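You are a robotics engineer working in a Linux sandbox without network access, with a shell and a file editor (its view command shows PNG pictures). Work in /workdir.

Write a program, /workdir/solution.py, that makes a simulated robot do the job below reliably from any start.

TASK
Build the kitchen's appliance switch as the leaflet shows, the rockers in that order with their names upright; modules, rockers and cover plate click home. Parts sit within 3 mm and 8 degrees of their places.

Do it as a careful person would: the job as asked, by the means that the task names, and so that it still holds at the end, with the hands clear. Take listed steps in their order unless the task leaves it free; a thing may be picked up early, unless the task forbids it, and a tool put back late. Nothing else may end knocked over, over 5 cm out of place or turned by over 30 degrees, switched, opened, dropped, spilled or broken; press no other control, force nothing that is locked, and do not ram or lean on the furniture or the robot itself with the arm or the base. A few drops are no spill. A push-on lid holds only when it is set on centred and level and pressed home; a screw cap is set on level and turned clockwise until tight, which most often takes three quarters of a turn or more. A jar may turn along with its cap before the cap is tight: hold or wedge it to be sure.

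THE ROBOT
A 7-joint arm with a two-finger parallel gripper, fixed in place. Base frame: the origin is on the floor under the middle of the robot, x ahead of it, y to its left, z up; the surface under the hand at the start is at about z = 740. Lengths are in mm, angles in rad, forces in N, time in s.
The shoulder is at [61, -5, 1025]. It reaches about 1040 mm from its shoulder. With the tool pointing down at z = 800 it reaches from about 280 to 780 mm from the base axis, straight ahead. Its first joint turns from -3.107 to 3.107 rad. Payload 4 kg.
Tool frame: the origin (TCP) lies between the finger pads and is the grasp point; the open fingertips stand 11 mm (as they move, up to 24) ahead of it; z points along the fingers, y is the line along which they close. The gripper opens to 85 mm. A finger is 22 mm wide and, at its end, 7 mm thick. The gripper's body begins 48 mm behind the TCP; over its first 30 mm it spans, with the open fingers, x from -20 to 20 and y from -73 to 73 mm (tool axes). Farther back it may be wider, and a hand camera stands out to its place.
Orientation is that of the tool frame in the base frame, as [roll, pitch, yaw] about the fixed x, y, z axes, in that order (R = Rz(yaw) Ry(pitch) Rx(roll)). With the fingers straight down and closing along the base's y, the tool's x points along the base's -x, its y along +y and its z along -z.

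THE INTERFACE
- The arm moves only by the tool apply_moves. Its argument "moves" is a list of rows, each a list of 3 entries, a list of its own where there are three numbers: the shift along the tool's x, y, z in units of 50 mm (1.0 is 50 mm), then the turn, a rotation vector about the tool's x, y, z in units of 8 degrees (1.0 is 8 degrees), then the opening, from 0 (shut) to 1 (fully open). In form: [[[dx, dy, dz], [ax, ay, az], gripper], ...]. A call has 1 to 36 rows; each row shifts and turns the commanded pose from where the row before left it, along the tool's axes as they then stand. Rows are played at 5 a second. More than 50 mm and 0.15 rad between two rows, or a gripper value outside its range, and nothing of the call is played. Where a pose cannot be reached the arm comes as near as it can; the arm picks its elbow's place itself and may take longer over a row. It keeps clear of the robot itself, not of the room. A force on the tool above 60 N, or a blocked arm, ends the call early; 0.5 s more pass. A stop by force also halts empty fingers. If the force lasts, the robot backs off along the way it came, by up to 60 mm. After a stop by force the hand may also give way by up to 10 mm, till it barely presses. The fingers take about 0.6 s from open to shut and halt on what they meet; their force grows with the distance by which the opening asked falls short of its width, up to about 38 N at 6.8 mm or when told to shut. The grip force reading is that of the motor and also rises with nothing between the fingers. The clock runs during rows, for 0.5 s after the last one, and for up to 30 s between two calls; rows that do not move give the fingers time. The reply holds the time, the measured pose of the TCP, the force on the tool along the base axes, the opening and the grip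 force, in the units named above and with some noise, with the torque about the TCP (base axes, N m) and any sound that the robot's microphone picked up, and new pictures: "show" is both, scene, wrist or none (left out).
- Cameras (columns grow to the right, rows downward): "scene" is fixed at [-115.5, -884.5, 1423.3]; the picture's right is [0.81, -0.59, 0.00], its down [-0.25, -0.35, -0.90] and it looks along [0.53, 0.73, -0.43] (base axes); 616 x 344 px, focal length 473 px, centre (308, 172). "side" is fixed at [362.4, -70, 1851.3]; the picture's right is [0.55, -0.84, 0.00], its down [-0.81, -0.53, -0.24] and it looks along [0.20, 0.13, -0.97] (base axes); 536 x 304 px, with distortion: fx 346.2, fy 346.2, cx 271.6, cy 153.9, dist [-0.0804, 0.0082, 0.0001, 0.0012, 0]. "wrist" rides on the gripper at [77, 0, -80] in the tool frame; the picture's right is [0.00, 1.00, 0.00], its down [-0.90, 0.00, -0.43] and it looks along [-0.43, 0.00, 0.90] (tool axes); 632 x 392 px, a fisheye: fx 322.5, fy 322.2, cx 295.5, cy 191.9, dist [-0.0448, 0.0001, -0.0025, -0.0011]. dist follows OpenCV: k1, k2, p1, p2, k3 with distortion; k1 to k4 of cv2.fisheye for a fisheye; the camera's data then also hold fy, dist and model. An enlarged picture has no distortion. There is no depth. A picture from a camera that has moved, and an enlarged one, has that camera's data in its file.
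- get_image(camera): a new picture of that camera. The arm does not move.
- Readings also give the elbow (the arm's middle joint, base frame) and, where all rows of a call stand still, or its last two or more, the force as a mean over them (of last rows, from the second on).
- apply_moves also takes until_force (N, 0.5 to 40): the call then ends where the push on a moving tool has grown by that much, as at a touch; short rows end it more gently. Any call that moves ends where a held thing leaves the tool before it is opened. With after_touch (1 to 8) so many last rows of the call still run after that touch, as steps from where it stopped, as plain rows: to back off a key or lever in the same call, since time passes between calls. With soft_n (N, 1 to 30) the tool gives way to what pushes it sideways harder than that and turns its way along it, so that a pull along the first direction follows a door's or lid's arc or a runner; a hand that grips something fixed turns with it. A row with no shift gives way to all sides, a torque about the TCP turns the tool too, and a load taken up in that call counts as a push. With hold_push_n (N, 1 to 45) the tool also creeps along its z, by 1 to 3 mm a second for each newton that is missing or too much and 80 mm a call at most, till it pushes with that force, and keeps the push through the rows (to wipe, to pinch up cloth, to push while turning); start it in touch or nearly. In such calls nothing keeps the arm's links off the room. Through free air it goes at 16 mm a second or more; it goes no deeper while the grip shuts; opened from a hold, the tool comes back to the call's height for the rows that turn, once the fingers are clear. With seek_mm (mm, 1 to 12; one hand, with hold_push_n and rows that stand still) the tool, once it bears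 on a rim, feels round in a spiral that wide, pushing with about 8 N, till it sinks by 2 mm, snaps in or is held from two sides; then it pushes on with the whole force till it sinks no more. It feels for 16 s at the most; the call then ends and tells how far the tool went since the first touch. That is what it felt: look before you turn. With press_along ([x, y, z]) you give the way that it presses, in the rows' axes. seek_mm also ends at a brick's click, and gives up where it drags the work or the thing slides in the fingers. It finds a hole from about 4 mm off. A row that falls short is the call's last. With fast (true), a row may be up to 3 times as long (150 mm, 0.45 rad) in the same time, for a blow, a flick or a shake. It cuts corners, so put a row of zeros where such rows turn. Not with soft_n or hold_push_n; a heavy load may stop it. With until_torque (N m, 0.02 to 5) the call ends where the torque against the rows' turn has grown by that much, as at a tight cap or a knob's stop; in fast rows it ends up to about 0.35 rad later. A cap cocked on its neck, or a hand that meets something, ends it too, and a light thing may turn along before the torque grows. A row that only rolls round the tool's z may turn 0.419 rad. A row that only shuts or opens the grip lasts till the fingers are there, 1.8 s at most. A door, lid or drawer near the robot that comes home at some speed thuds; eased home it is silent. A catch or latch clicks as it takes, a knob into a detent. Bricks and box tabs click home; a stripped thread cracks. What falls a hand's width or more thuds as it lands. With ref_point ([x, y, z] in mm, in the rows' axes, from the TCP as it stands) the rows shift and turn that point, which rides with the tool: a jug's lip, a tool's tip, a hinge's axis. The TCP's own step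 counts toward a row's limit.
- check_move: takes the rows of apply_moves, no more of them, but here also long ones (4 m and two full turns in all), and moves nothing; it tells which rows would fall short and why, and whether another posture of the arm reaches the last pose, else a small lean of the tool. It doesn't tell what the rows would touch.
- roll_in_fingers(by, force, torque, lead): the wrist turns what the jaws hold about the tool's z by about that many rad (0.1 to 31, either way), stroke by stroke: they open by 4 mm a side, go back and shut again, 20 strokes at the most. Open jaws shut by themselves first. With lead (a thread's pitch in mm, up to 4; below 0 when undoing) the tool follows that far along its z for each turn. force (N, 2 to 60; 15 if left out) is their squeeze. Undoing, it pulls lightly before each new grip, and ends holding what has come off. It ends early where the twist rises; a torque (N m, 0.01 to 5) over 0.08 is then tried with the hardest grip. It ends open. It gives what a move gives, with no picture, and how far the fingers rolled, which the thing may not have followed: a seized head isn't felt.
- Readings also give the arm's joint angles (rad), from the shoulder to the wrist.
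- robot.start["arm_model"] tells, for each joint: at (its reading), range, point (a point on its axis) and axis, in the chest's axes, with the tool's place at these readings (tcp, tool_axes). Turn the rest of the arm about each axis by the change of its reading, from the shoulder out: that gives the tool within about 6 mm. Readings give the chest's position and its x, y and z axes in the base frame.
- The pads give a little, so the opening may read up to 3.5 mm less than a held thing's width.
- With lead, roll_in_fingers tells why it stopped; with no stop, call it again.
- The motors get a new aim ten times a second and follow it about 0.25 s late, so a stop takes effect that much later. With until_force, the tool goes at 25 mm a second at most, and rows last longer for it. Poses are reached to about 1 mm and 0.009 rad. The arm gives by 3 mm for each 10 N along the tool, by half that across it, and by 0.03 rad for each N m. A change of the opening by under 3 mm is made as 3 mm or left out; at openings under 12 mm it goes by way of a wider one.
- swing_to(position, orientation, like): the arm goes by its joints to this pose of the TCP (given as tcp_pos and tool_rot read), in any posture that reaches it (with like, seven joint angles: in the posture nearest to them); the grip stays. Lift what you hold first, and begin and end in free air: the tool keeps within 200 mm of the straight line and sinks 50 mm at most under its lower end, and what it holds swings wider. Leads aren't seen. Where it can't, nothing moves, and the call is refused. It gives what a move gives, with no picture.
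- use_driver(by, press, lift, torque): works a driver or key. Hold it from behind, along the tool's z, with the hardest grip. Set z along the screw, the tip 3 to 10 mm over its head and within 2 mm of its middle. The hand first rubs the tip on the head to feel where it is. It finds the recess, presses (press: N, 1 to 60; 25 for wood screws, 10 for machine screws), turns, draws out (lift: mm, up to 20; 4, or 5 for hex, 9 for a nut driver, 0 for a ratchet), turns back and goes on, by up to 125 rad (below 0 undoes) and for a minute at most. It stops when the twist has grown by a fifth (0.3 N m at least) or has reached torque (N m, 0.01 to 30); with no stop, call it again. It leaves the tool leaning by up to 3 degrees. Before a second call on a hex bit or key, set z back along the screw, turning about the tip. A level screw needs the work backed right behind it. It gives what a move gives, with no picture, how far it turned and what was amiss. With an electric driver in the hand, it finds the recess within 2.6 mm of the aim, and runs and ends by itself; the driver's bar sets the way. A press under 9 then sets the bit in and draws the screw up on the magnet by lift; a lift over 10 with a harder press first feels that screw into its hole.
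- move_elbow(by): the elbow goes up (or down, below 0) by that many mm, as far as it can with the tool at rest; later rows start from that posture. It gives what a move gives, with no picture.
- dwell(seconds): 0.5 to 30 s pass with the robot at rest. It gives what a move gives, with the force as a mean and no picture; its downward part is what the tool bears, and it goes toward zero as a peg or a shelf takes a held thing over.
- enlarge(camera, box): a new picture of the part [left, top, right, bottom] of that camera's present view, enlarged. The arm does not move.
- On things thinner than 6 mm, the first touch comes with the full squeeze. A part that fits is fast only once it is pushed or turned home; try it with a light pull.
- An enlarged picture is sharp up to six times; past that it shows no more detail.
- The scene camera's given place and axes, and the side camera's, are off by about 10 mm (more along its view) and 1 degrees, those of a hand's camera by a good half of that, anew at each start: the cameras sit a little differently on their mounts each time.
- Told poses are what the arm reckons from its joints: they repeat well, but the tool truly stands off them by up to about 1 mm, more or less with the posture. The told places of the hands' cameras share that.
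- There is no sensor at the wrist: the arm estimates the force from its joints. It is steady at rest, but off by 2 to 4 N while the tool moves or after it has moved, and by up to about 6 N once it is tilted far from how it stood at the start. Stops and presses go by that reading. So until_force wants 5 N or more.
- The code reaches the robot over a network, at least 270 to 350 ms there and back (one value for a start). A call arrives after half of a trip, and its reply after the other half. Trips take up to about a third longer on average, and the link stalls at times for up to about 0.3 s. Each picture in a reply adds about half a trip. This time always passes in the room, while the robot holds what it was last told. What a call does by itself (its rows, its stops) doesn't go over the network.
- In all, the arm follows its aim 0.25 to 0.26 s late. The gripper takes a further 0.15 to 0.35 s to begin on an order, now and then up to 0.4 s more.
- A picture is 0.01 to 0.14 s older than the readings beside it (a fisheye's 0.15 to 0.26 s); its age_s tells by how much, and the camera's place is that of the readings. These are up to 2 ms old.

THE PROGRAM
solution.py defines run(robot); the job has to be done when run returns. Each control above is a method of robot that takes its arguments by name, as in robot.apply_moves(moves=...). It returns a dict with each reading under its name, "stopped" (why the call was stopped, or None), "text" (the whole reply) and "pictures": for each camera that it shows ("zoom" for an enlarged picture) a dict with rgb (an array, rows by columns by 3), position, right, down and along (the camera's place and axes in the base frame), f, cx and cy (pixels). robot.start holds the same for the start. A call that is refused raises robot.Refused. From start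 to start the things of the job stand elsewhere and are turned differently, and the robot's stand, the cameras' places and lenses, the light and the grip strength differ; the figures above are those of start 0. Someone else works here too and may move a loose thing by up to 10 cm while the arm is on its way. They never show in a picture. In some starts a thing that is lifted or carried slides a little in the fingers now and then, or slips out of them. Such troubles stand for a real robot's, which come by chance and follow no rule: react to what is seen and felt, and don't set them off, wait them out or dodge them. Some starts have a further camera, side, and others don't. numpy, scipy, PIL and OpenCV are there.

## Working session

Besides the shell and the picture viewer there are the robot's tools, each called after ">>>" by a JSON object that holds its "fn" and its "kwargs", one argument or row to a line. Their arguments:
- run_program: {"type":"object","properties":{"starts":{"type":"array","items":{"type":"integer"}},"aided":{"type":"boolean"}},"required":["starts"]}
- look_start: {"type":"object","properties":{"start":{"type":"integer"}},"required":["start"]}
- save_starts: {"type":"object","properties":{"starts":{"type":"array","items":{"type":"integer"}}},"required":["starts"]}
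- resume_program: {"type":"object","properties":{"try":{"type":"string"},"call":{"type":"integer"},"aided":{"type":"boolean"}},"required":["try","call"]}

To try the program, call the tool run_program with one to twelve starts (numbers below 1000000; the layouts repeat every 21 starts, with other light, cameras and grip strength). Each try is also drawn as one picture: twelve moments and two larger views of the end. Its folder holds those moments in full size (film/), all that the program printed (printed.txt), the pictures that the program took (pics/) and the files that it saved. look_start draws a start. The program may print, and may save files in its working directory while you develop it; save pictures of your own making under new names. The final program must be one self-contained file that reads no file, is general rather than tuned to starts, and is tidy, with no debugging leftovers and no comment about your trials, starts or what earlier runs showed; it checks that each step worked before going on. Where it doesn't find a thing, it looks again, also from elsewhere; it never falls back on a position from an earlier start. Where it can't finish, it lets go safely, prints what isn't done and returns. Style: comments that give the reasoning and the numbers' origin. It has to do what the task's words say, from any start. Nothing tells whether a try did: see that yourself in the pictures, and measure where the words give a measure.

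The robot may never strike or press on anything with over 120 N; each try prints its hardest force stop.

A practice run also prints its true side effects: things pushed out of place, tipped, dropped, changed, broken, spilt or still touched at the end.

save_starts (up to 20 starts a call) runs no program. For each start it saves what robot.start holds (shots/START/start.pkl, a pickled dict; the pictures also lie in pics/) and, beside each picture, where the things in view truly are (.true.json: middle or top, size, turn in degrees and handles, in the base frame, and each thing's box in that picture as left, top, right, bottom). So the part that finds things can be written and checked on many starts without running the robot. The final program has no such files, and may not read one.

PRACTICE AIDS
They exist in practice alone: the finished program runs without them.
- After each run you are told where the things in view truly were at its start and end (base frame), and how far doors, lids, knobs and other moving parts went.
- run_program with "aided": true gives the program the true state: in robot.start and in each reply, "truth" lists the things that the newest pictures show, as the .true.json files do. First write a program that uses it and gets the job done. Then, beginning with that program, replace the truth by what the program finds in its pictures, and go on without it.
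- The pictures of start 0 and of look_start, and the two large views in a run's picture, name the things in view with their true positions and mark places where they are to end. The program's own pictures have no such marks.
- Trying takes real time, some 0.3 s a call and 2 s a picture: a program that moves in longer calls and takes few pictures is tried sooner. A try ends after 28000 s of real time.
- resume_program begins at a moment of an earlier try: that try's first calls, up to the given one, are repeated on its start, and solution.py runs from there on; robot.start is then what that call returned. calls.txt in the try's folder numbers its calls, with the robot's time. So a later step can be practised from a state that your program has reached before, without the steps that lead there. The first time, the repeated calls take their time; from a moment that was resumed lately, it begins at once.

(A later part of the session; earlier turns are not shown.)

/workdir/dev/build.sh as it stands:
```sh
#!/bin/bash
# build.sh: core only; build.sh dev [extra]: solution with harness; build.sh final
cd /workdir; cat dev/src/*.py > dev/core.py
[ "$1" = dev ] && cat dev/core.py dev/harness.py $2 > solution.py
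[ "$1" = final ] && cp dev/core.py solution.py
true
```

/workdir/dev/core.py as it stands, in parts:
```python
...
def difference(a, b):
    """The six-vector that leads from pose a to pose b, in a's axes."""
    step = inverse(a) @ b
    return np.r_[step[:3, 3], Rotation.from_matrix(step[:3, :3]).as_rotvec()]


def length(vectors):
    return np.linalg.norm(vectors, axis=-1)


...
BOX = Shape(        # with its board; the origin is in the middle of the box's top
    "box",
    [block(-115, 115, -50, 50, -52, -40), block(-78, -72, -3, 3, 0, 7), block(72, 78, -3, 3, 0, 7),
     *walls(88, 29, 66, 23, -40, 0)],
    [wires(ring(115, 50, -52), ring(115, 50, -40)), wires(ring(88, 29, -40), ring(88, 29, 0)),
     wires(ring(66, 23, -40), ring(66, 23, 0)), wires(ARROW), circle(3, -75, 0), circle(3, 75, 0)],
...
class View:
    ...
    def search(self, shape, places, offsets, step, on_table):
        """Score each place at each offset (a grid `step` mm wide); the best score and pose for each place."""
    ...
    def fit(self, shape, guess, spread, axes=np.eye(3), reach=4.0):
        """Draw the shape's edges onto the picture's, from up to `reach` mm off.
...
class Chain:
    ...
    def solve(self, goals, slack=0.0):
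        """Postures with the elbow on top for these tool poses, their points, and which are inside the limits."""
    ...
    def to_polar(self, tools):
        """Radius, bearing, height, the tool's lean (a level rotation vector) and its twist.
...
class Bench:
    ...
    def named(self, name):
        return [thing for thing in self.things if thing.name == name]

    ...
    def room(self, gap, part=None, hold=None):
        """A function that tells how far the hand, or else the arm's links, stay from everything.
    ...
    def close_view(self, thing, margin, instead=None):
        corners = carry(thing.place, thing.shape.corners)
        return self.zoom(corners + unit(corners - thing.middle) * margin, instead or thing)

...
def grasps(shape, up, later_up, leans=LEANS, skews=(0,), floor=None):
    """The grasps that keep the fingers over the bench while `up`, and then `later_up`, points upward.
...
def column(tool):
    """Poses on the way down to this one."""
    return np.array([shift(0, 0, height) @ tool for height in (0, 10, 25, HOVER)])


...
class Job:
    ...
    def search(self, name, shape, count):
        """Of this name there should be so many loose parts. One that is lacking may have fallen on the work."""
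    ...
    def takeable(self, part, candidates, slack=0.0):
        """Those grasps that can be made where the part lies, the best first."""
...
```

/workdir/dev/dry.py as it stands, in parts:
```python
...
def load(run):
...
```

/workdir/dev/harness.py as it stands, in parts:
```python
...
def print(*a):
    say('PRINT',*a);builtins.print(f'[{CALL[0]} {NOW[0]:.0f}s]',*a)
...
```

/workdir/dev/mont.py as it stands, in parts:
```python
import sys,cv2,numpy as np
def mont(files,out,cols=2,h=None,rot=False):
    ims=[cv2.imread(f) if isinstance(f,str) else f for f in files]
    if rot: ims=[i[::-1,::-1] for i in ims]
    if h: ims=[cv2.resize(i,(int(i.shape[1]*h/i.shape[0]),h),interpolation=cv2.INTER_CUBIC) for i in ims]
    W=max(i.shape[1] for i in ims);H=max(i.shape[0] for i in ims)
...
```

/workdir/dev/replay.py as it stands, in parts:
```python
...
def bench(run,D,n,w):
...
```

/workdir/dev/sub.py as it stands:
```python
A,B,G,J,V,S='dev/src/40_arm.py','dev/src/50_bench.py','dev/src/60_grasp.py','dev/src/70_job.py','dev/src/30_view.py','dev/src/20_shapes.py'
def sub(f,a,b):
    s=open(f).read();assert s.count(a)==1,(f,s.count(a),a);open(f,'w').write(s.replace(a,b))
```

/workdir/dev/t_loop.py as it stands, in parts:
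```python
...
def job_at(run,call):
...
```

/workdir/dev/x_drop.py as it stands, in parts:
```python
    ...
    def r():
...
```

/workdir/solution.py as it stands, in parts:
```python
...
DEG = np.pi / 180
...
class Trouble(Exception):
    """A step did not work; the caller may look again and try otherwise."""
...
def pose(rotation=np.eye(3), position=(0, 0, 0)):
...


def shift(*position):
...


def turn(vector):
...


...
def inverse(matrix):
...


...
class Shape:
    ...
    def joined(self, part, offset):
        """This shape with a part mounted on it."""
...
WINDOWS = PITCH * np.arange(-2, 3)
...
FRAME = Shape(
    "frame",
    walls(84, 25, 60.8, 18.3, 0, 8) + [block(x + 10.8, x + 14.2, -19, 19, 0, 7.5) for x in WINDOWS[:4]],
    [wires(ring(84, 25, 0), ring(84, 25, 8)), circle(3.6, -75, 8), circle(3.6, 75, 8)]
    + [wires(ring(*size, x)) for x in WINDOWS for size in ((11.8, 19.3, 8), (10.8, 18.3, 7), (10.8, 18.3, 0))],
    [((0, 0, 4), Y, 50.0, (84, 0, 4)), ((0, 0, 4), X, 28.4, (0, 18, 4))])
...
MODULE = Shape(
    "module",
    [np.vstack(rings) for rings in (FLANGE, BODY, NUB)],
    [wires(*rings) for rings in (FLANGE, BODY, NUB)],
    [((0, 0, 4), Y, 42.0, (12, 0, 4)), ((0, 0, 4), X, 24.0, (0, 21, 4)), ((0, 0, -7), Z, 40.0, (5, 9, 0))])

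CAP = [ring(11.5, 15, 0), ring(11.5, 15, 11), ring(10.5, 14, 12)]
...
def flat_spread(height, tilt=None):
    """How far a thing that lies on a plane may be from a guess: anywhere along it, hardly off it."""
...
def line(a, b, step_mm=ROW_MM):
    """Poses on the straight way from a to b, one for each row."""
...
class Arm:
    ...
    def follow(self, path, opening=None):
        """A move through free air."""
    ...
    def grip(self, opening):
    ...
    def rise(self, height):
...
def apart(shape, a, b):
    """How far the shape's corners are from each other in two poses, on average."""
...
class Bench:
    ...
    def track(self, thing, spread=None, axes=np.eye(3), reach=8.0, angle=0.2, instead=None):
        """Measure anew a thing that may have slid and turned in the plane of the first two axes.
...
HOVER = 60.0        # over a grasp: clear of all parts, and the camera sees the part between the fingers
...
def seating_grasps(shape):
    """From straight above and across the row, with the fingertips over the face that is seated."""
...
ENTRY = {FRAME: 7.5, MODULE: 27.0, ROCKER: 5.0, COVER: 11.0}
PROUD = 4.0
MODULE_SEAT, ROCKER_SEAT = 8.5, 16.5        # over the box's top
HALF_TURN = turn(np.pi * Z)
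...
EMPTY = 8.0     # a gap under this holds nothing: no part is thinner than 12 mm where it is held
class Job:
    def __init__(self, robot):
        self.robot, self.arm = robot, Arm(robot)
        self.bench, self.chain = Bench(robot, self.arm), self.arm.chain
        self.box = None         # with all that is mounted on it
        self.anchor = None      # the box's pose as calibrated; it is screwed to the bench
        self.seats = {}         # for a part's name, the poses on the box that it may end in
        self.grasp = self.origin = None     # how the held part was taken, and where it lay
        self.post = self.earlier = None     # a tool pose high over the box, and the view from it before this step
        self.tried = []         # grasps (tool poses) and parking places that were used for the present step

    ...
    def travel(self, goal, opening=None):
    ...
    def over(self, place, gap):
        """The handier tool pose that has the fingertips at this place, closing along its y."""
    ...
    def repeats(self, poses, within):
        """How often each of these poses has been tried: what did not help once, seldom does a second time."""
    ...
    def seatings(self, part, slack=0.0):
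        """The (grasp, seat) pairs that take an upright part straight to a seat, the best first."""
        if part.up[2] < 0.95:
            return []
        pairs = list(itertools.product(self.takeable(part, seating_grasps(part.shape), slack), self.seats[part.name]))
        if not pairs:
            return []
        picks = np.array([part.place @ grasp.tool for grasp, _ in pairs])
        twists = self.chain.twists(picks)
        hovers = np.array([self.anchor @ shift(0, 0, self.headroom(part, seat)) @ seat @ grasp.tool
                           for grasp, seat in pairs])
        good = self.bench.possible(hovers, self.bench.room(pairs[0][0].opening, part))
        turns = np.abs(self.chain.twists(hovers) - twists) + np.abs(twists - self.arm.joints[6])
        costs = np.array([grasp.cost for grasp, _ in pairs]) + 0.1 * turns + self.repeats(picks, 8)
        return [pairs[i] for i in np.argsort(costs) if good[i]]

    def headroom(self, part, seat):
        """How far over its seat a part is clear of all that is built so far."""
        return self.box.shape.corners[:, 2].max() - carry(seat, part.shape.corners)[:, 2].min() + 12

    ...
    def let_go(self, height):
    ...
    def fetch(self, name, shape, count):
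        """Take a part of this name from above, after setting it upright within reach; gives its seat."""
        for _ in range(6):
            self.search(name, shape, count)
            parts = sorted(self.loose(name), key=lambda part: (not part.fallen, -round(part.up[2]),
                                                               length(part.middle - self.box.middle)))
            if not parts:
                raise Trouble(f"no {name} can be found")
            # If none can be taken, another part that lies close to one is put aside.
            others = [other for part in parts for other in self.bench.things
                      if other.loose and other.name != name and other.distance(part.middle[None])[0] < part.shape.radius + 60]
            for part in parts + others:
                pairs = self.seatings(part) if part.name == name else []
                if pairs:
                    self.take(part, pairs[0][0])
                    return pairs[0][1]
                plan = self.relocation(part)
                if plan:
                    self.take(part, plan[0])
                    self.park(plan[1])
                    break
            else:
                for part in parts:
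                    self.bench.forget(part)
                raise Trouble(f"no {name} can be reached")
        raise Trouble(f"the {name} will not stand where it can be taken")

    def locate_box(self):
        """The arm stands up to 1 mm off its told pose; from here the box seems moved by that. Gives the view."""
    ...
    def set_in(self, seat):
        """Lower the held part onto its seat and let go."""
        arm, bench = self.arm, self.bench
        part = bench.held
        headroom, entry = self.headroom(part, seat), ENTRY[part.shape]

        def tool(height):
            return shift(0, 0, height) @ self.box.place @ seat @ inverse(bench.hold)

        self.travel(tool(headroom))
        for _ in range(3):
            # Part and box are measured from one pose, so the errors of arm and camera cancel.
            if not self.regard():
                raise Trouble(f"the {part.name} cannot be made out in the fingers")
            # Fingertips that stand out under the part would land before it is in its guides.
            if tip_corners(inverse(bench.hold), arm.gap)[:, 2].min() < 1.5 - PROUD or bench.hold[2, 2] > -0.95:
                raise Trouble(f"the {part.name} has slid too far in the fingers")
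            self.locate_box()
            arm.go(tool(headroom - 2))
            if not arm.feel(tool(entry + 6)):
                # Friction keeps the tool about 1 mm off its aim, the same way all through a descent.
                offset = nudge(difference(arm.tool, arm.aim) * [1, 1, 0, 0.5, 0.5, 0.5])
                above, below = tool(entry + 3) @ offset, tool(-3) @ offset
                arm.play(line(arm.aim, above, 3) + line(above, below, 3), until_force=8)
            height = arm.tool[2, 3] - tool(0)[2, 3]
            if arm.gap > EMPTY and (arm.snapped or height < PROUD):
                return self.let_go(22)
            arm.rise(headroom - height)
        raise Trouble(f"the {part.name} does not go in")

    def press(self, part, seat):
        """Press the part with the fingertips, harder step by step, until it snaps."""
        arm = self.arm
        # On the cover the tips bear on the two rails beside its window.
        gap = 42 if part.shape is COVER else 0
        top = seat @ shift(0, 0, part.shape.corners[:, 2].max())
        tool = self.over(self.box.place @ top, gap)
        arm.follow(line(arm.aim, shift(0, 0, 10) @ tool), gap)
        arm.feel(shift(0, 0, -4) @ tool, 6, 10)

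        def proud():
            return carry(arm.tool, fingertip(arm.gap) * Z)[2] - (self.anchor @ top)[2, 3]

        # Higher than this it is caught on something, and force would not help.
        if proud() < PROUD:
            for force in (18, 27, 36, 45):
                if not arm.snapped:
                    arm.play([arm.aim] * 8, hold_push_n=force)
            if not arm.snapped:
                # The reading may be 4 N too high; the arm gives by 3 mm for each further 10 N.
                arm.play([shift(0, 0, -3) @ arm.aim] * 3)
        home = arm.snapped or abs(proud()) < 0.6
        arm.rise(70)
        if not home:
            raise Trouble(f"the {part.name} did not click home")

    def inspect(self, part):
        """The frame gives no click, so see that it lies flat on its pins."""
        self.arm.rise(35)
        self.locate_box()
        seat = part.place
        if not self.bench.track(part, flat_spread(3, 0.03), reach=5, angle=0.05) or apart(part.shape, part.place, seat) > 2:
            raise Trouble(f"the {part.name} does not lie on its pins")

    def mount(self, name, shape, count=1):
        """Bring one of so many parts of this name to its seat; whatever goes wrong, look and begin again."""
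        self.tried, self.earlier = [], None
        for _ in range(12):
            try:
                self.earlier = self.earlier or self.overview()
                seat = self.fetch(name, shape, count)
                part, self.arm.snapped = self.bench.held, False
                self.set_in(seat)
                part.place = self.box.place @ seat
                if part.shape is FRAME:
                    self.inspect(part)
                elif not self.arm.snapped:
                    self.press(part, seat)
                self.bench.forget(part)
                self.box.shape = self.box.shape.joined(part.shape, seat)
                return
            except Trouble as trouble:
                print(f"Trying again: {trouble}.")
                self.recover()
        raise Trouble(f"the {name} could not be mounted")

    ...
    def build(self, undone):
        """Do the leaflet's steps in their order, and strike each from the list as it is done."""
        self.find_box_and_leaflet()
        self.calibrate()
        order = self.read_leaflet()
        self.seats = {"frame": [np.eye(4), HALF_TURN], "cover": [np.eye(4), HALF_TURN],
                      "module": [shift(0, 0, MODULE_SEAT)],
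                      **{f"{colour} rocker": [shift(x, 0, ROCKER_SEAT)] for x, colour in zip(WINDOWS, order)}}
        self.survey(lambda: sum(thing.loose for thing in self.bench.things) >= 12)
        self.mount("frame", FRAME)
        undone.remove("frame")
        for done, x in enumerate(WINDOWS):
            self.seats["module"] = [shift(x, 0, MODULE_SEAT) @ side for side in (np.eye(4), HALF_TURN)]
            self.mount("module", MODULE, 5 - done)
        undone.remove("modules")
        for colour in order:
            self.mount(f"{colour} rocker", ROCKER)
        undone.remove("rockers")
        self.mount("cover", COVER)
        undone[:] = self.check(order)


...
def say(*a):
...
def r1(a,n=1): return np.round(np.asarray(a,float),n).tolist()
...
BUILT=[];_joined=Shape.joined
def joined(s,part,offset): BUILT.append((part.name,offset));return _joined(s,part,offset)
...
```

View /workdir/dev/a.png

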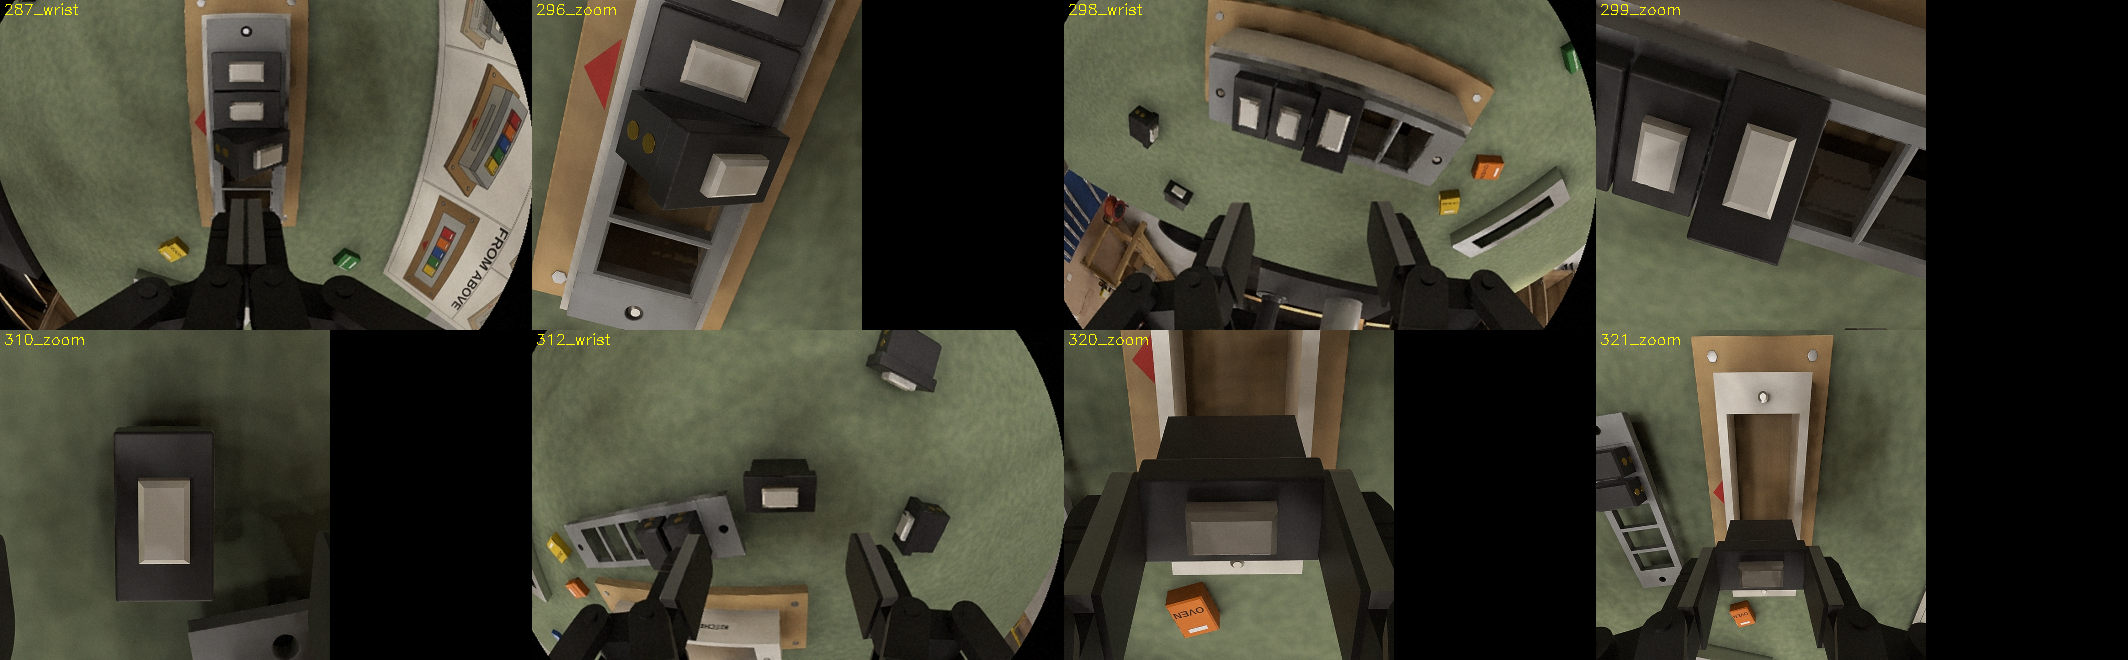

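```bash
cd /workdir; cat dev/x_drop.py; cat dev/t_slipstat.py; cat > /tmp/t.py <<'E'
import sys;sys.path.insert(0,'dev')
from t_loop import *
j=job_at('030_start230',254);b=j.bench
part=min(b.named('module'),key=lambda t:length(t.middle-j.box.middle));print(difference(j.box.place,part.place).round(2))
rests=part.shape.rests
for rest in rests:
  for up in [r[2,:3] for r in rests if r[2,:3]@part.up>.5]:
    c=grasps(part.shape,up,rest[2,:3])
    T=np.array([part.place@g.tool for g in c]) if c else None
    if c: print(rest[2,:3].round(),up.round(),len(c),'room',[int((np.array([b.room(g.opening)(column(t),None).min() for g,t in zip(c,T)])>m).sum()) for m in (1.5,0,-1)],'reach',int(j.chain.solve(T)[2].sum()),'takeable',len(j.takeable(part,c)))
c=grasps(part.shape,Z,Z)
for g in c:
    t=part.place@g.tool
    if g.width==24 and g.opening==31: print(g.width,g.opening,round(g.cost,2),j.chain.to_polar(t[None])[0][3:].round(2),b.room(g.opening)(column(t),None).round(1),j.chain.solve(column(t))[2],j.chain.solve(t[None])[0].round(2))
E
OMP_NUM_THREADS=1 python /tmp/t.py
```

```text
# dev: open the fingers once for each part, near or over the box
RNG=np.random.default_rng(1);DROPPED=set();_set_in=Job.set_in
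def set_in(self,seat):
    key=len(BUILT);part=self.bench.held
    if key not in DROPPED and key>=6:
        DROPPED.add(key)
        rng=np.random.default_rng(key+int(abs(self.robot.start['joint angles'][0]*1e4+self.anchor[0,3]*100)))
        off=shift(rng.uniform(-90,90),rng.uniform(-55,55),self.headroom(part,seat)+5)@turn(rng.uniform(-.5,.5)*Z)
        try: self.travel(self.box.place@off@shift(0,0,seat[2,3])@pose(seat[:3,:3])@inverse(self.bench.hold))
        except Trouble: self.travel(self.box.place@shift(0,0,self.headroom(part,seat))@seat@inverse(self.bench.hold))
        self.arm.grip(self.grasp.opening);self.arm.rise(40);self.arm.grip(0)
        say('DROP',part.name,r1(off[:3,3]))
        raise Trouble('test drop of '+part.name)
    return _set_in(self,seat)
Job.set_in=set_in
_rng=builtins.range
_mount=Job.mount
def mount(self,*a):
    n=[0];rec=self.recover
    def r():
        n[0]+=1
        if n[0]>5: raise KeyboardInterrupt from None
        rec()
    self.recover=r
    try: _mount(self,*a)
    finally: del self.recover
Job.mount=mount
import glob,re,collections,numpy as np
C=collections.Counter();N=0;seen=set()
for f in sorted(glob.glob('runs/*/dev.txt')):
    run=f.split('/')[1]
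    if run[:3] in('024','019','020','021','017','018'): pass
    L=open(f).read().split('\n')
    if any('DROP' in l for l in L) or not any('is built' in l for l in L): continue
    N+=1;name=None;box=None;stage=None
    for i,l in enumerate(L):
        m=re.search(r"> take \['(.*)'\]",l)
        if m: name=m[1];stage='take'
        m=re.search(r"> (park|set_in)",l)
        if m: stage=m[1]
        m=re.search(r"calibrate .* level [\d.]+ \[([-\d.]+), ([-\d.]+)",l)
        if m: box=np.array([float(m[1]),float(m[2])])
        if 'PRINT' in l and ('left the tool' in l or 'slipped' in l):
            k=[x for x in L[:i] if 'tcp' in x][-1];p=np.array(eval(re.search(r'tcp (\[.*?\])',k)[1]))
            C[name.split()[-1]]+=1
            if name in('frame','cover'): print(run,name,stage,'dist',round(np.linalg.norm(p[:2]-box)),'z',p[2])
print(N,C)
[ 0.23  5.95 22.85  0.03  1.02  2.96]
[0. 0. 1.] [0. 0. 1.] 152 room [0, 10, 20] reach 36 takeable 0
[0. 0. 1.] [0. 1. 0.] 28 room [0, 0, 0] reach 16 takeable 0
[ 0.  0. -1.] [0. 1. 0.] 24 room [0, 0, 0] reach 0 takeable 0
[-1.  0.  0.] [0. 0. 1.] 28 room [0, 0, 2] reach 20 takeable 0
[-1.  0.  0.] [0. 1. 0.] 24 room [0, 0, 0] reach 6 takeable 0
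[1. 0. 0.] [0. 0. 1.] 28 room [0, 0, 4] reach 0 takeable 0
[1. 0. 0.] [0. 1. 0.] 24 room [0, 0, 0] reach 12 takeable 0
[ 0. -1.  0.] [0. 0. 1.] 28 room [0, 0, 0] reach 0 takeable 0
[0. 1. 0.] [0. 0. 1.] 28 room [0, 0, 0] reach 14 takeable 0
[0. 1. 0.] [0. 1. 0.] 152 room [0, 0, 0] reach 38 takeable 0
24.0 31 0.84 [0.22 0.64 2.82] [-1.3  3.1  9.  36.3] [False False False False] [[ 0.23  1.54 -0.02 -0.07 -0.17  2.32  2.84]]
24.0 31 0.84 [ 0.22  0.64 -0.32] [-1.3  3.1  9.  36.3] [False False False False] [[ 0.23  1.54 -0.02 -0.07 -0.17  2.32 -0.31]]
24.0 31 1.04 [0.28 0.8  2.82] [-2.4  3.1  7.9 35.2] [False False False False] [[ 0.21  1.58 -0.02 -0.08 -0.18  2.42  2.85]]
24.0 31 1.04 [ 0.28  0.8  -0.32] [-2.4  3.1  7.9 35.2] [False False False False] [[ 0.21  1.58 -0.02 -0.08 -0.18  2.42 -0.29]]
24.0 31 1.04 [0.17 0.47 2.82] [-1.4  3.1  7.9 36.4] [False False False False] [[ 0.24  1.36 -0.02  0.22 -0.13  2.03  2.85]]
24.0 31 1.04 [ 0.17  0.47 -0.33] [-1.4  3.1  7.9 36.4] [False False False False] [[ 0.24  1.36 -0.02  0.23 -0.13  2.03 -0.29]]
24.0 31 1.17 [0.32 0.93 2.82] [-3.4  3.1  7.  34.4] [False False False False] [[ 0.2   1.59 -0.02 -0.09 -0.18  2.47  2.87]]
24.0 31 1.17 [ 0.32  0.93 -0.32] [-3.4  3.1  7.  34.4] [False False False False] [[ 0.2   1.59 -0.02 -0.09 -0.18  2.47 -0.27]]
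24.0 31 1.17 [0.13 0.34 2.81] [-1.5  3.1  7.  35.8] [False False False False] [[ 0.25  1.14 -0.02  0.69 -0.09  1.66  2.87]]
24.0 31 1.17 [ 0.13  0.34 -0.33] [-1.5  3.1  7.  35.8] [ True  True  True  True] [[ 0.25  1.14 -0.02  0.69 -0.09  1.66 -0.27]]
24.0 31 1.31 [0.36 1.07 2.82] [-4.   3.1  6.2 33.6] [False False False False] [[ 0.2   1.61 -0.02 -0.09 -0.18  2.5   2.88]]
24.0 31 1.31 [ 0.36  1.07 -0.32] [-4.   3.1  6.2 33.6] [False False False False] [[ 0.2   1.61 -0.02 -0.09 -0.18  2.5  -0.26]]
24.0 31 1.31 [0.08 0.2  2.81] [-1.7  3.1  6.2 34.5] [False False False False] [[ 0.27  0.99 -0.01  0.96 -0.06  1.4   2.87]]
24.0 31 1.31 [ 0.08  0.2  -0.33] [-1.7  3.1  6.2 34.5] [ True  True  True  True] [[ 0.27  0.99 -0.02  0.96 -0.06  1.4  -0.28]]
24.0 31 1.47 [0.41 1.22 2.82] [-4.   3.1  5.5 32.8] [False False False False] [[ 0.19  1.62 -0.02 -0.1  -0.18  2.53  2.89]]
24.0 31 1.47 [ 0.41  1.22 -0.32] [-4.   3.1  5.5 32.8] [False False False False] [[ 0.19  1.62 -0.02 -0.1  -0.18  2.53 -0.25]]
24.0 31 1.47 [0.03 0.06 2.81] [-2.1  3.1  5.5 33. ] [False False False False] [[ 0.29  0.87 -0.01  1.21 -0.03  1.12  2.84]]
24.0 31 1.47 [ 0.03  0.06 -0.33] [-2.1  3.1  5.5 33. ] [ True  True  True  True] [[ 0.29  0.87 -0.01  1.21 -0.03  1.12 -0.3 ]]
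24.0 31 1.65 [0.47 1.38 2.83] [-3.8  1.5  4.8 26.5] [False False False False] [[ 0.18  1.62 -0.02 -0.1  -0.18  2.56  2.9 ]]
24.0 31 1.65 [ 0.47  1.38 -0.32] [-14.6  -4.6   4.8  26.5] [False False False False] [[ 0.18  1.62 -0.02 -0.1  -0.18  2.56 -0.24]]
24.0 31 1.65 [-0.03 -0.11  2.81] [-3.5  3.1  4.8 32.2] [False False False False] [[0.33 0.76 0.01 1.44 0.03 0.83 2.78]]
24.0 31 1.65 [-0.03 -0.11 -0.33] [-3.5  3.1  4.8 32.2] [ True  True  True  True] [[ 0.33  0.76  0.01  1.44  0.03  0.83 -0.36]]
24.0 31 1.71 [0.49 1.46 2.83] [-11.2  -6.2   1.3  18.8] [False False False False] [[ 0.18  1.63 -0.02 -0.1  -0.18  2.57  2.91]]
24.0 31 1.71 [ 0.49  1.46 -0.32] [-24.2 -14.2   0.8  18.8] [False False False False] [[ 0.18  1.63 -0.02 -0.1  -0.18  2.57 -0.23]]
24.0 31 1.71 [-0.06 -0.19  2.81] [-4.1  3.1  4.6 31.9] [False False False False] [[0.36 0.72 0.02 1.55 0.07 0.68 2.73]]
24.0 31 1.71 [-0.06 -0.19 -0.33] [-4.1  3.1  4.6 31.9] [ True  True  True  True] [[ 0.36  0.72  0.02  1.55  0.07  0.68 -0.41]]
24.0 31 1.79 [0.52 1.55 2.83] [-17.5 -12.5  -5.   12.5] [False False False False] [[ 0.18  1.63 -0.02 -0.1  -0.18  2.58  2.91]]
24.0 31 1.79 [ 0.52  1.55 -0.31] [-33.1 -23.1  -8.1  12.5] [False False False False] [[ 0.18  1.63 -0.02 -0.1  -0.18  2.58 -0.23]]
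24.0 31 1.79 [-0.08 -0.27  2.81] [-4.1  3.   4.4 31.7] [False False False False] [[0.4  0.69 0.05 1.65 0.13 0.53 2.66]]
24.0 31 1.79 [-0.08 -0.27 -0.33] [-4.1  3.   4.4 31.7] [ True  True  True  True] [[ 0.4   0.69  0.05  1.65  0.13  0.53 -0.48]]
24.0 31 1.84 [0.54 1.6  2.83] [-20.6 -15.6  -8.1   9.4] [False False False False] [[ 0.18  1.63 -0.02 -0.1  -0.18  2.58  2.92]]
24.0 31 1.84 [ 0.54  1.6  -0.31] [-38.  -28.  -13.    9.4] [False False False False] [[ 0.18  1.63 -0.02 -0.1  -0.18  2.58 -0.23]]
24.0 31 1.84 [-0.1  -0.32  2.81] [-4.   2.1  4.3 31.6] [ True  True  True  True] [[0.42 0.68 0.07 1.71 0.18 0.44 2.6 ]]
24.0 31 1.84 [-0.1  -0.32 -0.33] [-4.   2.1  4.3 31.6] [ True  True  True  True] [[ 0.42  0.68  0.07  1.71  0.18  0.44 -0.54]]
24.0 31 1.91 [0.56 1.66 2.83] [-24.2 -19.2 -11.7   5.8] [False False False False] [[ 0.18  1.63 -0.02 -0.1  -0.18  2.59  2.92]]
24.0 31 1.91 [ 0.56  1.66 -0.31] [-44.3 -34.3 -19.3   5.8] [False False False False] [[ 0.18  1.63 -0.02 -0.1  -0.18  2.59 -0.22]]
24.0 31 1.91 [-0.12 -0.39  2.81] [-4.   1.1  4.2 31.5] [False  True  True  True] [[0.48 0.67 0.11 1.79 0.25 0.32 2.51]]
24.0 31 1.91 [-0.12 -0.39 -0.34] [-4.   1.1  4.2 31.5] [False  True  True  True] [[ 0.48  0.67  0.11  1.79  0.25  0.32 -0.63]]
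```

```bash
cd /workdir; cat > /tmp/t.py <<'E'
import glob,re,numpy as np,collections
S=collections.defaultdict(list);D=[]
for f in sorted(glob.glob('runs/02[56]_*/dev.txt')+glob.glob('runs/030_*/dev.txt')):
    k=-1;box=None
    L=open(f).read().split('\n')
    for i,l in enumerate(L):
        if '> mount' in l:k+=1
        m=re.search(r'locate (\[.*\]) ([\d.]+) (\d+)',l)
        if m:
            if '230' in f: print(k,m[2],end='; ')
            else: S[k].append(float(m[2]))
print()
for k in S: print(k,len(S[k]),np.percentile(S[k],[0,5,50]).round(2))
for f in sorted(glob.glob('runs/*/dev.txt')):
    L=open(f).read().split('\n')
    if any('DROP' in l for l in L): continue
    for i,l in enumerate(L):
        m=re.search(r"> take \['(.*)'\]",l)
        if m: name=m[1];stage='take'
        m=re.search(r"> (park|set_in)",l)
        if m: stage=m[1]
        m=re.search(r"calibrate .* level [\d.]+ \[([-\d.]+), ([-\d.]+).*?, ([-\d.]+)\]",l)
        if m: box=np.array([float(m[1]),float(m[2])])
        if 'PRINT' in l and ('left the tool' in l or 'slipped' in l):
            k=[x for x in L[:i] if 'tcp' in x][-1];p=np.array(eval(re.search(r'tcp (\[.*?\])',k)[1]))
            d=np.abs(p[:2]-box);D.append((int(np.hypot(max(0,d[0]-29),max(0,d[1]-88))),name[-6:],f[5:17]))
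D.sort();print(len(D),D[:16])
E
python /tmp/t.py
```

```text
0 0.89; 0 0.89; 1 0.81; 2 0.77; 3 0.43; 3 0.52; 3 0.46; 
0 65 [0.82 0.86 0.91]
1 32 [0.69 0.7  0.76]
2 32 [0.68 0.69 0.76]
3 34 [0.72 0.72 0.76]
4 33 [0.68 0.72 0.77]
5 33 [0.7  0.72 0.75]
6 32 [0.71 0.72 0.77]
7 32 [0.74 0.75 0.77]
8 32 [0.71 0.73 0.76]
9 32 [0.69 0.72 0.76]
10 32 [0.68 0.69 0.74]
11 64 [0.66 0.67 0.74]
59 [(0, 'module', '013_start27/'), (0, 'module', '013_start8/d'), (0, 'module', '030_start230'), (0, 'rocker', '013_start11/'), (20, 'module', '022_start116'), (25, 'rocker', '016_start14/'), (43, 'rocker', '030_start224'), (56, 'rocker', '030_start228'), (64, 'module', '025_start204'), (79, 'module', '026_start213'), (81, 'module', '013_start10/'), (83, 'module', '030_start222'), (86, 'module', '016_start15/'), (87, 'module', '026_start217'), (88, 'rocker', '013_start11/'), (89, 'module', '013_start11/')]
```

```bash
cd /workdir; cat dev/replay.py | head -50; cat > dev/t_gone.py <<'E'
import sys;sys.path.insert(0,'dev')
from replay import *
import collections
R=collections.defaultdict(list)
for run in sorted(sum([glob.glob('runs/'+g) for g in sys.argv[1:]],[])):
    D=pickle.load(open(run+'/log.pkl','rb'))
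    for e in D['log']:
        if e[0]=='locate' and e[2]['built']:
            b=bench(run,D,e[1],e[2]);box=b.things[0];box.place=e[3];v=b.close_view(box,2)
            s=[v.fit(sh,e[3],[1,1,.5,.003,.003,.005],reach=2.5)[1] for sh in(box.shape,BOX)]
            if '230' in run: print(len(e[2]['built']),np.round(s,2),round(s[0]/s[1],2))
            else: R[len(e[2]['built'])].append(s[0]/s[1])
for k in R: print(k,len(R[k]),np.percentile(R[k],[0,5,50]).round(2))
E
OMP_NUM_THREADS=1 python dev/t_gone.py '030_*'
```

```text
"""Offline replay of logged recognise/track calls."""
import pickle,sys,json,glob;sys.path.insert(0,'dev')
from core import *
from mont import mont
SH={s.name:s for s in (BOX,FRAME,MODULE,ROCKER,COVER,LEAFLET)}
import functools
@functools.cache
def files(run):
    calls=[e[1] for e in pickle.load(open(run+'/log.pkl','rb'))['log'] if e[0]=='call' and e[2] in('enlarge','get_image')]
    fs=sorted((f for f in glob.glob(f'{run}/pics/*.json') if '/000_' not in f),key=lambda f:int(f.split('/')[-1].split('_')[0]))
    return dict(zip(calls[::-1],fs[::-1]))
def pic(run,n):
    f=files(run)[n];p=json.load(open(f));p['rgb']=cv2.imread(f[:-5]+'.png')[:,:,::-1];return p
class R:
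    def __init__(s,run,D,n): s.start=dict(D['start'],pictures=dict(wrist=pic_start(run)));s.run,s.n=run,n
    def enlarge(s,**k): return dict(pictures=dict(zoom=pic(s.run,s.n)))
    def get_image(s,**k): return dict(pictures=dict(wrist=pic(s.run,s.n)))
def pic_start(run):
    p=json.load(open(f'{run}/pics/000_wrist.json'));p['rgb']=cv2.imread(f'{run}/pics/000_wrist.png')[:,:,::-1];return p
def bench(run,D,n,w):
    r=R(run,D,n);a=Arm(r);b=Bench(r,a);a.gap=w['gap'];a.tool=w['tool'];b.level,b.mount,b.doubt=w['level'],w['mount'],w['doubt']
    for sh,name,place,loose in w['things']:
        t=Thing(SH[sh],place,name);t.loose=loose;b.things.append(t)
    for sh,off in w.get('built',[]): b.things[0].shape=b.things[0].shape.joined(SH[sh],off)
    b.lacking=SH.get(w.get('lacking'))
    if w['held'] is not None: b.held,b.hold=b.things[w['held']],w['hold']
    z=b.zoom
    def zoom(*x,**k): b.last=z(*x,**k);return b.last
    b.zoom=zoom
    return b
def draw(v,shape,place,txt=''):
    im=(255*(v.rgb[:,:,::-1]/255.)**.65).astype(np.uint8).copy()
    if place is not None:
        pts,px,nm=v.outline(shape,place);o,c=v.ridges(px,nm,4);g=(c*np.exp(-.5*(o/1.2)**2)).max(1)
        for u,k in zip(px,g): cv2.circle(im,tuple(int(a*16) for a in u),26,(0,255,0) if k>.4 else (0,0,255),-1,cv2.LINE_AA,4)
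    cv2.putText(im,txt,(5,22),0,.7,(0,255,255),2);return im
def redo(run,D,e):
    b=bench(run,D,e[1],e[2])
    if e[0]=='recognise':
        t=b.recognise([SH[s] for s in e[3]],e[4]);return b,t
    t=b.things[e[2]['index'][0]];k=dict(e[5]);t.fallen=e[2].get('fallen',False)
    if not np.allclose(t.place,e[2]['guess']): k['instead']=t;t=Thing(t.shape,e[2]['guess'],t.name)
    return b,(t if b.track(t,*e[4],**k) else None)
if __name__=='__main__':
    run='runs/'+sys.argv[1];D=pickle.load(open(run+'/log.pkl','rb'));want=[int(a) for a in sys.argv[2:]];ims=[]
    for e in D['log']:
        if e[0] in('recognise','track') and e[1] in want:
            b,t=redo(run,D,e);ims.append(draw(b.last,t and t.shape,t and t.place,f'{e[1]} {t and t.name}'))
            print(e[1],e[0],t and (t.name,t.place[:3,3].round(1),t.up.round(2)))
    mont(ims,'dev/a.png',3 if len(ims)<7 else 4,632 if len(ims)<4 else 460)
1 [0.81 0.72] 1.12
2 [0.77 0.66] 1.17
3 [0.43 0.9 ] 0.47
3 [0.52 0.92] 0.56
3 [0.46 0.91] 0.51
1 11 [1.11 1.13 1.21]
2 11 [1.06 1.09 1.18]
3 12 [1.07 1.08 1.12]
4 11 [1.04 1.06 1.13]
5 11 [1.1  1.12 1.15]
6 11 [1.24 1.28 1.38]
7 11 [1.19 1.21 1.32]
8 11 [1.11 1.11 1.18]
9 11 [1.1  1.11 1.18]
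10 11 [1.03 1.08 1.2 ]
11 11 [1.08 1.13 1.3 ]
12 11 [1.69 1.71 1.98]
```

```bash
cd /workdir; cat > /tmp/e.py <<'E'
import sys;sys.path.insert(0,'dev')
from sub import *
sub(S,"""    [((0, 0, 4), Y, 42.0, (12, 0, 4)), ((0, 0, 4), X, 24.0, (0, 21, 4)), ((0, 0, -7), Z, 40.0, (5, 9, 0))])
""","""    [((0, 0, 4), Y, 42.0, (12, 0, 4)), ((0, 0, 4), X, 24.0, (0, 21, 4)), ((0, 0, -7), Z, 40.0, (5, 9, 0)),
     ((0, 13, 4), X, 24.0, (0, 8, 4)), ((0, -13, 4), X, 24.0, (0, 8, 4))])
""")
sub(J,"""seating_grasps(part.shape), slack), self.seats[part.name]))
""","""seating_grasps(part.shape), slack),
                                       self.seats[part.name][:2]))
""")
sub(J,"""    def headroom(self, part, seat):
""","""    def seat_under(self, part):
        \"\"\"The seat whose guides a fallen part has dropped into, unless it was pressed there in vain; or None.\"\"\"
        for seat in self.seats[part.name]:
            offset = difference(self.anchor @ seat, part.place @ shift(0, 0, part.shape.corners[:, 2].min()))
            offset[2] -= part.shape.corners[:, 2].min()
            # Up to a tilt of 20 degrees a module's chamfers still lead it into its window.
            if (length(offset[:2]) < 4 and offset[2] < ENTRY[part.shape] + 3 and length(offset[3:]) < 20 * DEG
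                    and not self.repeats(self.anchor @ seat[None], 1)):
                return seat
        return None

    def headroom(self, part, seat):
""")
sub(J,"""        \"\"\"Take a part of this name from above, after setting it upright within reach; gives its seat.\"\"\"
""","""        \"\"\"Take a part of this name from above, after setting it upright within reach; gives it and its seat.

        One that has dropped into its seat is left there: pulling it out could lift the frame with it.
        \"\"\"
""")
sub(J,"""                raise Trouble(f"no {name} can be found")
""","""                raise Trouble(f"no {name} can be found")
            seat = self.seat_under(parts[0])
            if seat is not None:
                self.tried.append(self.anchor @ seat)
                self.travel(shift(0, 0, HOVER) @ self.over(self.anchor @ seat, 0), 0)
                return parts[0], seat
""")
sub(J,"""                    return pairs[0][1]
""","""                    return part, pairs[0][1]
""")
sub(J,"""            if arm.gap > EMPTY and (arm.snapped or height < PROUD):
                return self.let_go(22)
""","""            if arm.gap > EMPTY and (arm.snapped or height < PROUD):
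                self.let_go(22)
                part.place = self.box.place @ seat
                return
""")
sub(J,"""        arm.follow(line(arm.aim, shift(0, 0, 10) @ tool), gap)
""","""        highest = np.vstack(part.solids)[:, 2].max() - (self.box.place @ top)[2, 3]
        arm.follow(line(arm.aim, shift(0, 0, highest + 10) @ tool), gap)
""")
sub(J,"""    def inspect(self, part):
        \"\"\"The frame gives no click, so see that it lies flat on its pins.\"\"\"
        self.arm.rise(35)
        self.locate_box()
        seat = part.place
        if not self.bench.track(part, flat_spread(3, 0.03), reach=5, angle=0.05) or apart(part.shape, part.place, seat) > 2:
""","""    def inspect(self, part, seat):
        \"\"\"The frame gives no click, so see that it lies flat on its pins.\"\"\"
        self.arm.rise(35)
        self.locate_box()
        if (not self.bench.track(part, flat_spread(3, 0.03), reach=5, angle=0.05)
                or apart(FRAME, part.place, self.box.place @ seat) > 2):
""")
sub(J,"""                seat = self.fetch(name, shape, count)
                part, self.arm.snapped = self.bench.held, False
                self.set_in(seat)
                part.place = self.box.place @ seat
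                if part.shape is FRAME:
                    self.inspect(part)
""","""                part, seat = self.fetch(name, shape, count)
                self.arm.snapped = False
                if self.bench.held:
                    self.set_in(seat)
                if shape is FRAME:
                    self.inspect(part, seat)
""")
sub(J,"""                self.box.shape = self.box.shape.joined(part.shape, seat)
                return
""","""                self.box.shape = self.box.shape.joined(shape, seat)
                return seat
""")
sub(J,"""        \"\"\"Bring one of so many parts of this name to its seat; whatever goes wrong, look and begin again.\"\"\"
""","""        \"\"\"Bring one of so many parts of this name to a seat, and give that; if a step fails, look and begin again.\"\"\"
""")
sub(J,"""                      "module": [shift(0, 0, MODULE_SEAT)],
""","""                      "module": [shift(x, 0, MODULE_SEAT) @ side for x in WINDOWS for side in (np.eye(4), HALF_TURN)],
""")
sub(J,"""        for done, x in enumerate(WINDOWS):
            self.seats["module"] = [shift(x, 0, MODULE_SEAT) @ side for side in (np.eye(4), HALF_TURN)]
            self.mount("module", MODULE, 5 - done)
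""","""        for count in range(5, 0, -1):
            filled = self.mount("module", MODULE, count)
            self.seats["module"] = [seat for seat in self.seats["module"] if seat[0, 3] != filled[0, 3]]
""")
sub(J,"""        self.seats = {}         # for a part's name, the poses on the box that it may end in
""","""        self.seats = {}         # for a part's name, the poses on the box that it may end in, the next two first
""")
E
python /tmp/e.py; cat > dev/x_drop2.py <<'E'

# dev: open the fingers once for each chosen part, close to the pose over its seat
DROPPED=set();_set_in=Job.set_in;KEYS=range(1,6)
def set_in(self,seat):
    key=len(BUILT);part=self.bench.held
    if key not in DROPPED and key in KEYS:
        DROPPED.add(key)
        rng=np.random.default_rng(key+int(abs(self.robot.start['joint angles'][0]*1e4+self.anchor[0,3]*100)))
        s=rng.choice([1,4,8,14])
        off=shift(rng.normal(0,s),rng.normal(0,s),self.headroom(part,seat))@turn(rng.normal(0,s/100)*Z)
        self.travel(self.box.place@shift(seat[:3,3])@off@pose(seat[:3,:3])@inverse(self.bench.hold))
        self.arm.grip(self.grasp.opening);self.arm.rise(40);self.arm.grip(0)
        say('DROP',part.name,r1(off[:3,3]))
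        raise Trouble('test drop')
    return _set_in(self,seat)
Job.set_in=set_in
_mount=Job.mount
def mount(self,*a):
    n=[0];rec=self.recover
    if len(BUILT)>max(KEYS): raise KeyboardInterrupt
    def r():
        n[0]+=1
        if n[0]>4: raise KeyboardInterrupt from None
        rec()
    self.recover=r
    try: return _mount(self,*a)
    finally: del self.recover
Job.mount=mount
E
dev/build.sh dev dev/x_drop2.py; python -c "import ast;ast.parse(open('solution.py').read())"
```

```text
(no output)
```

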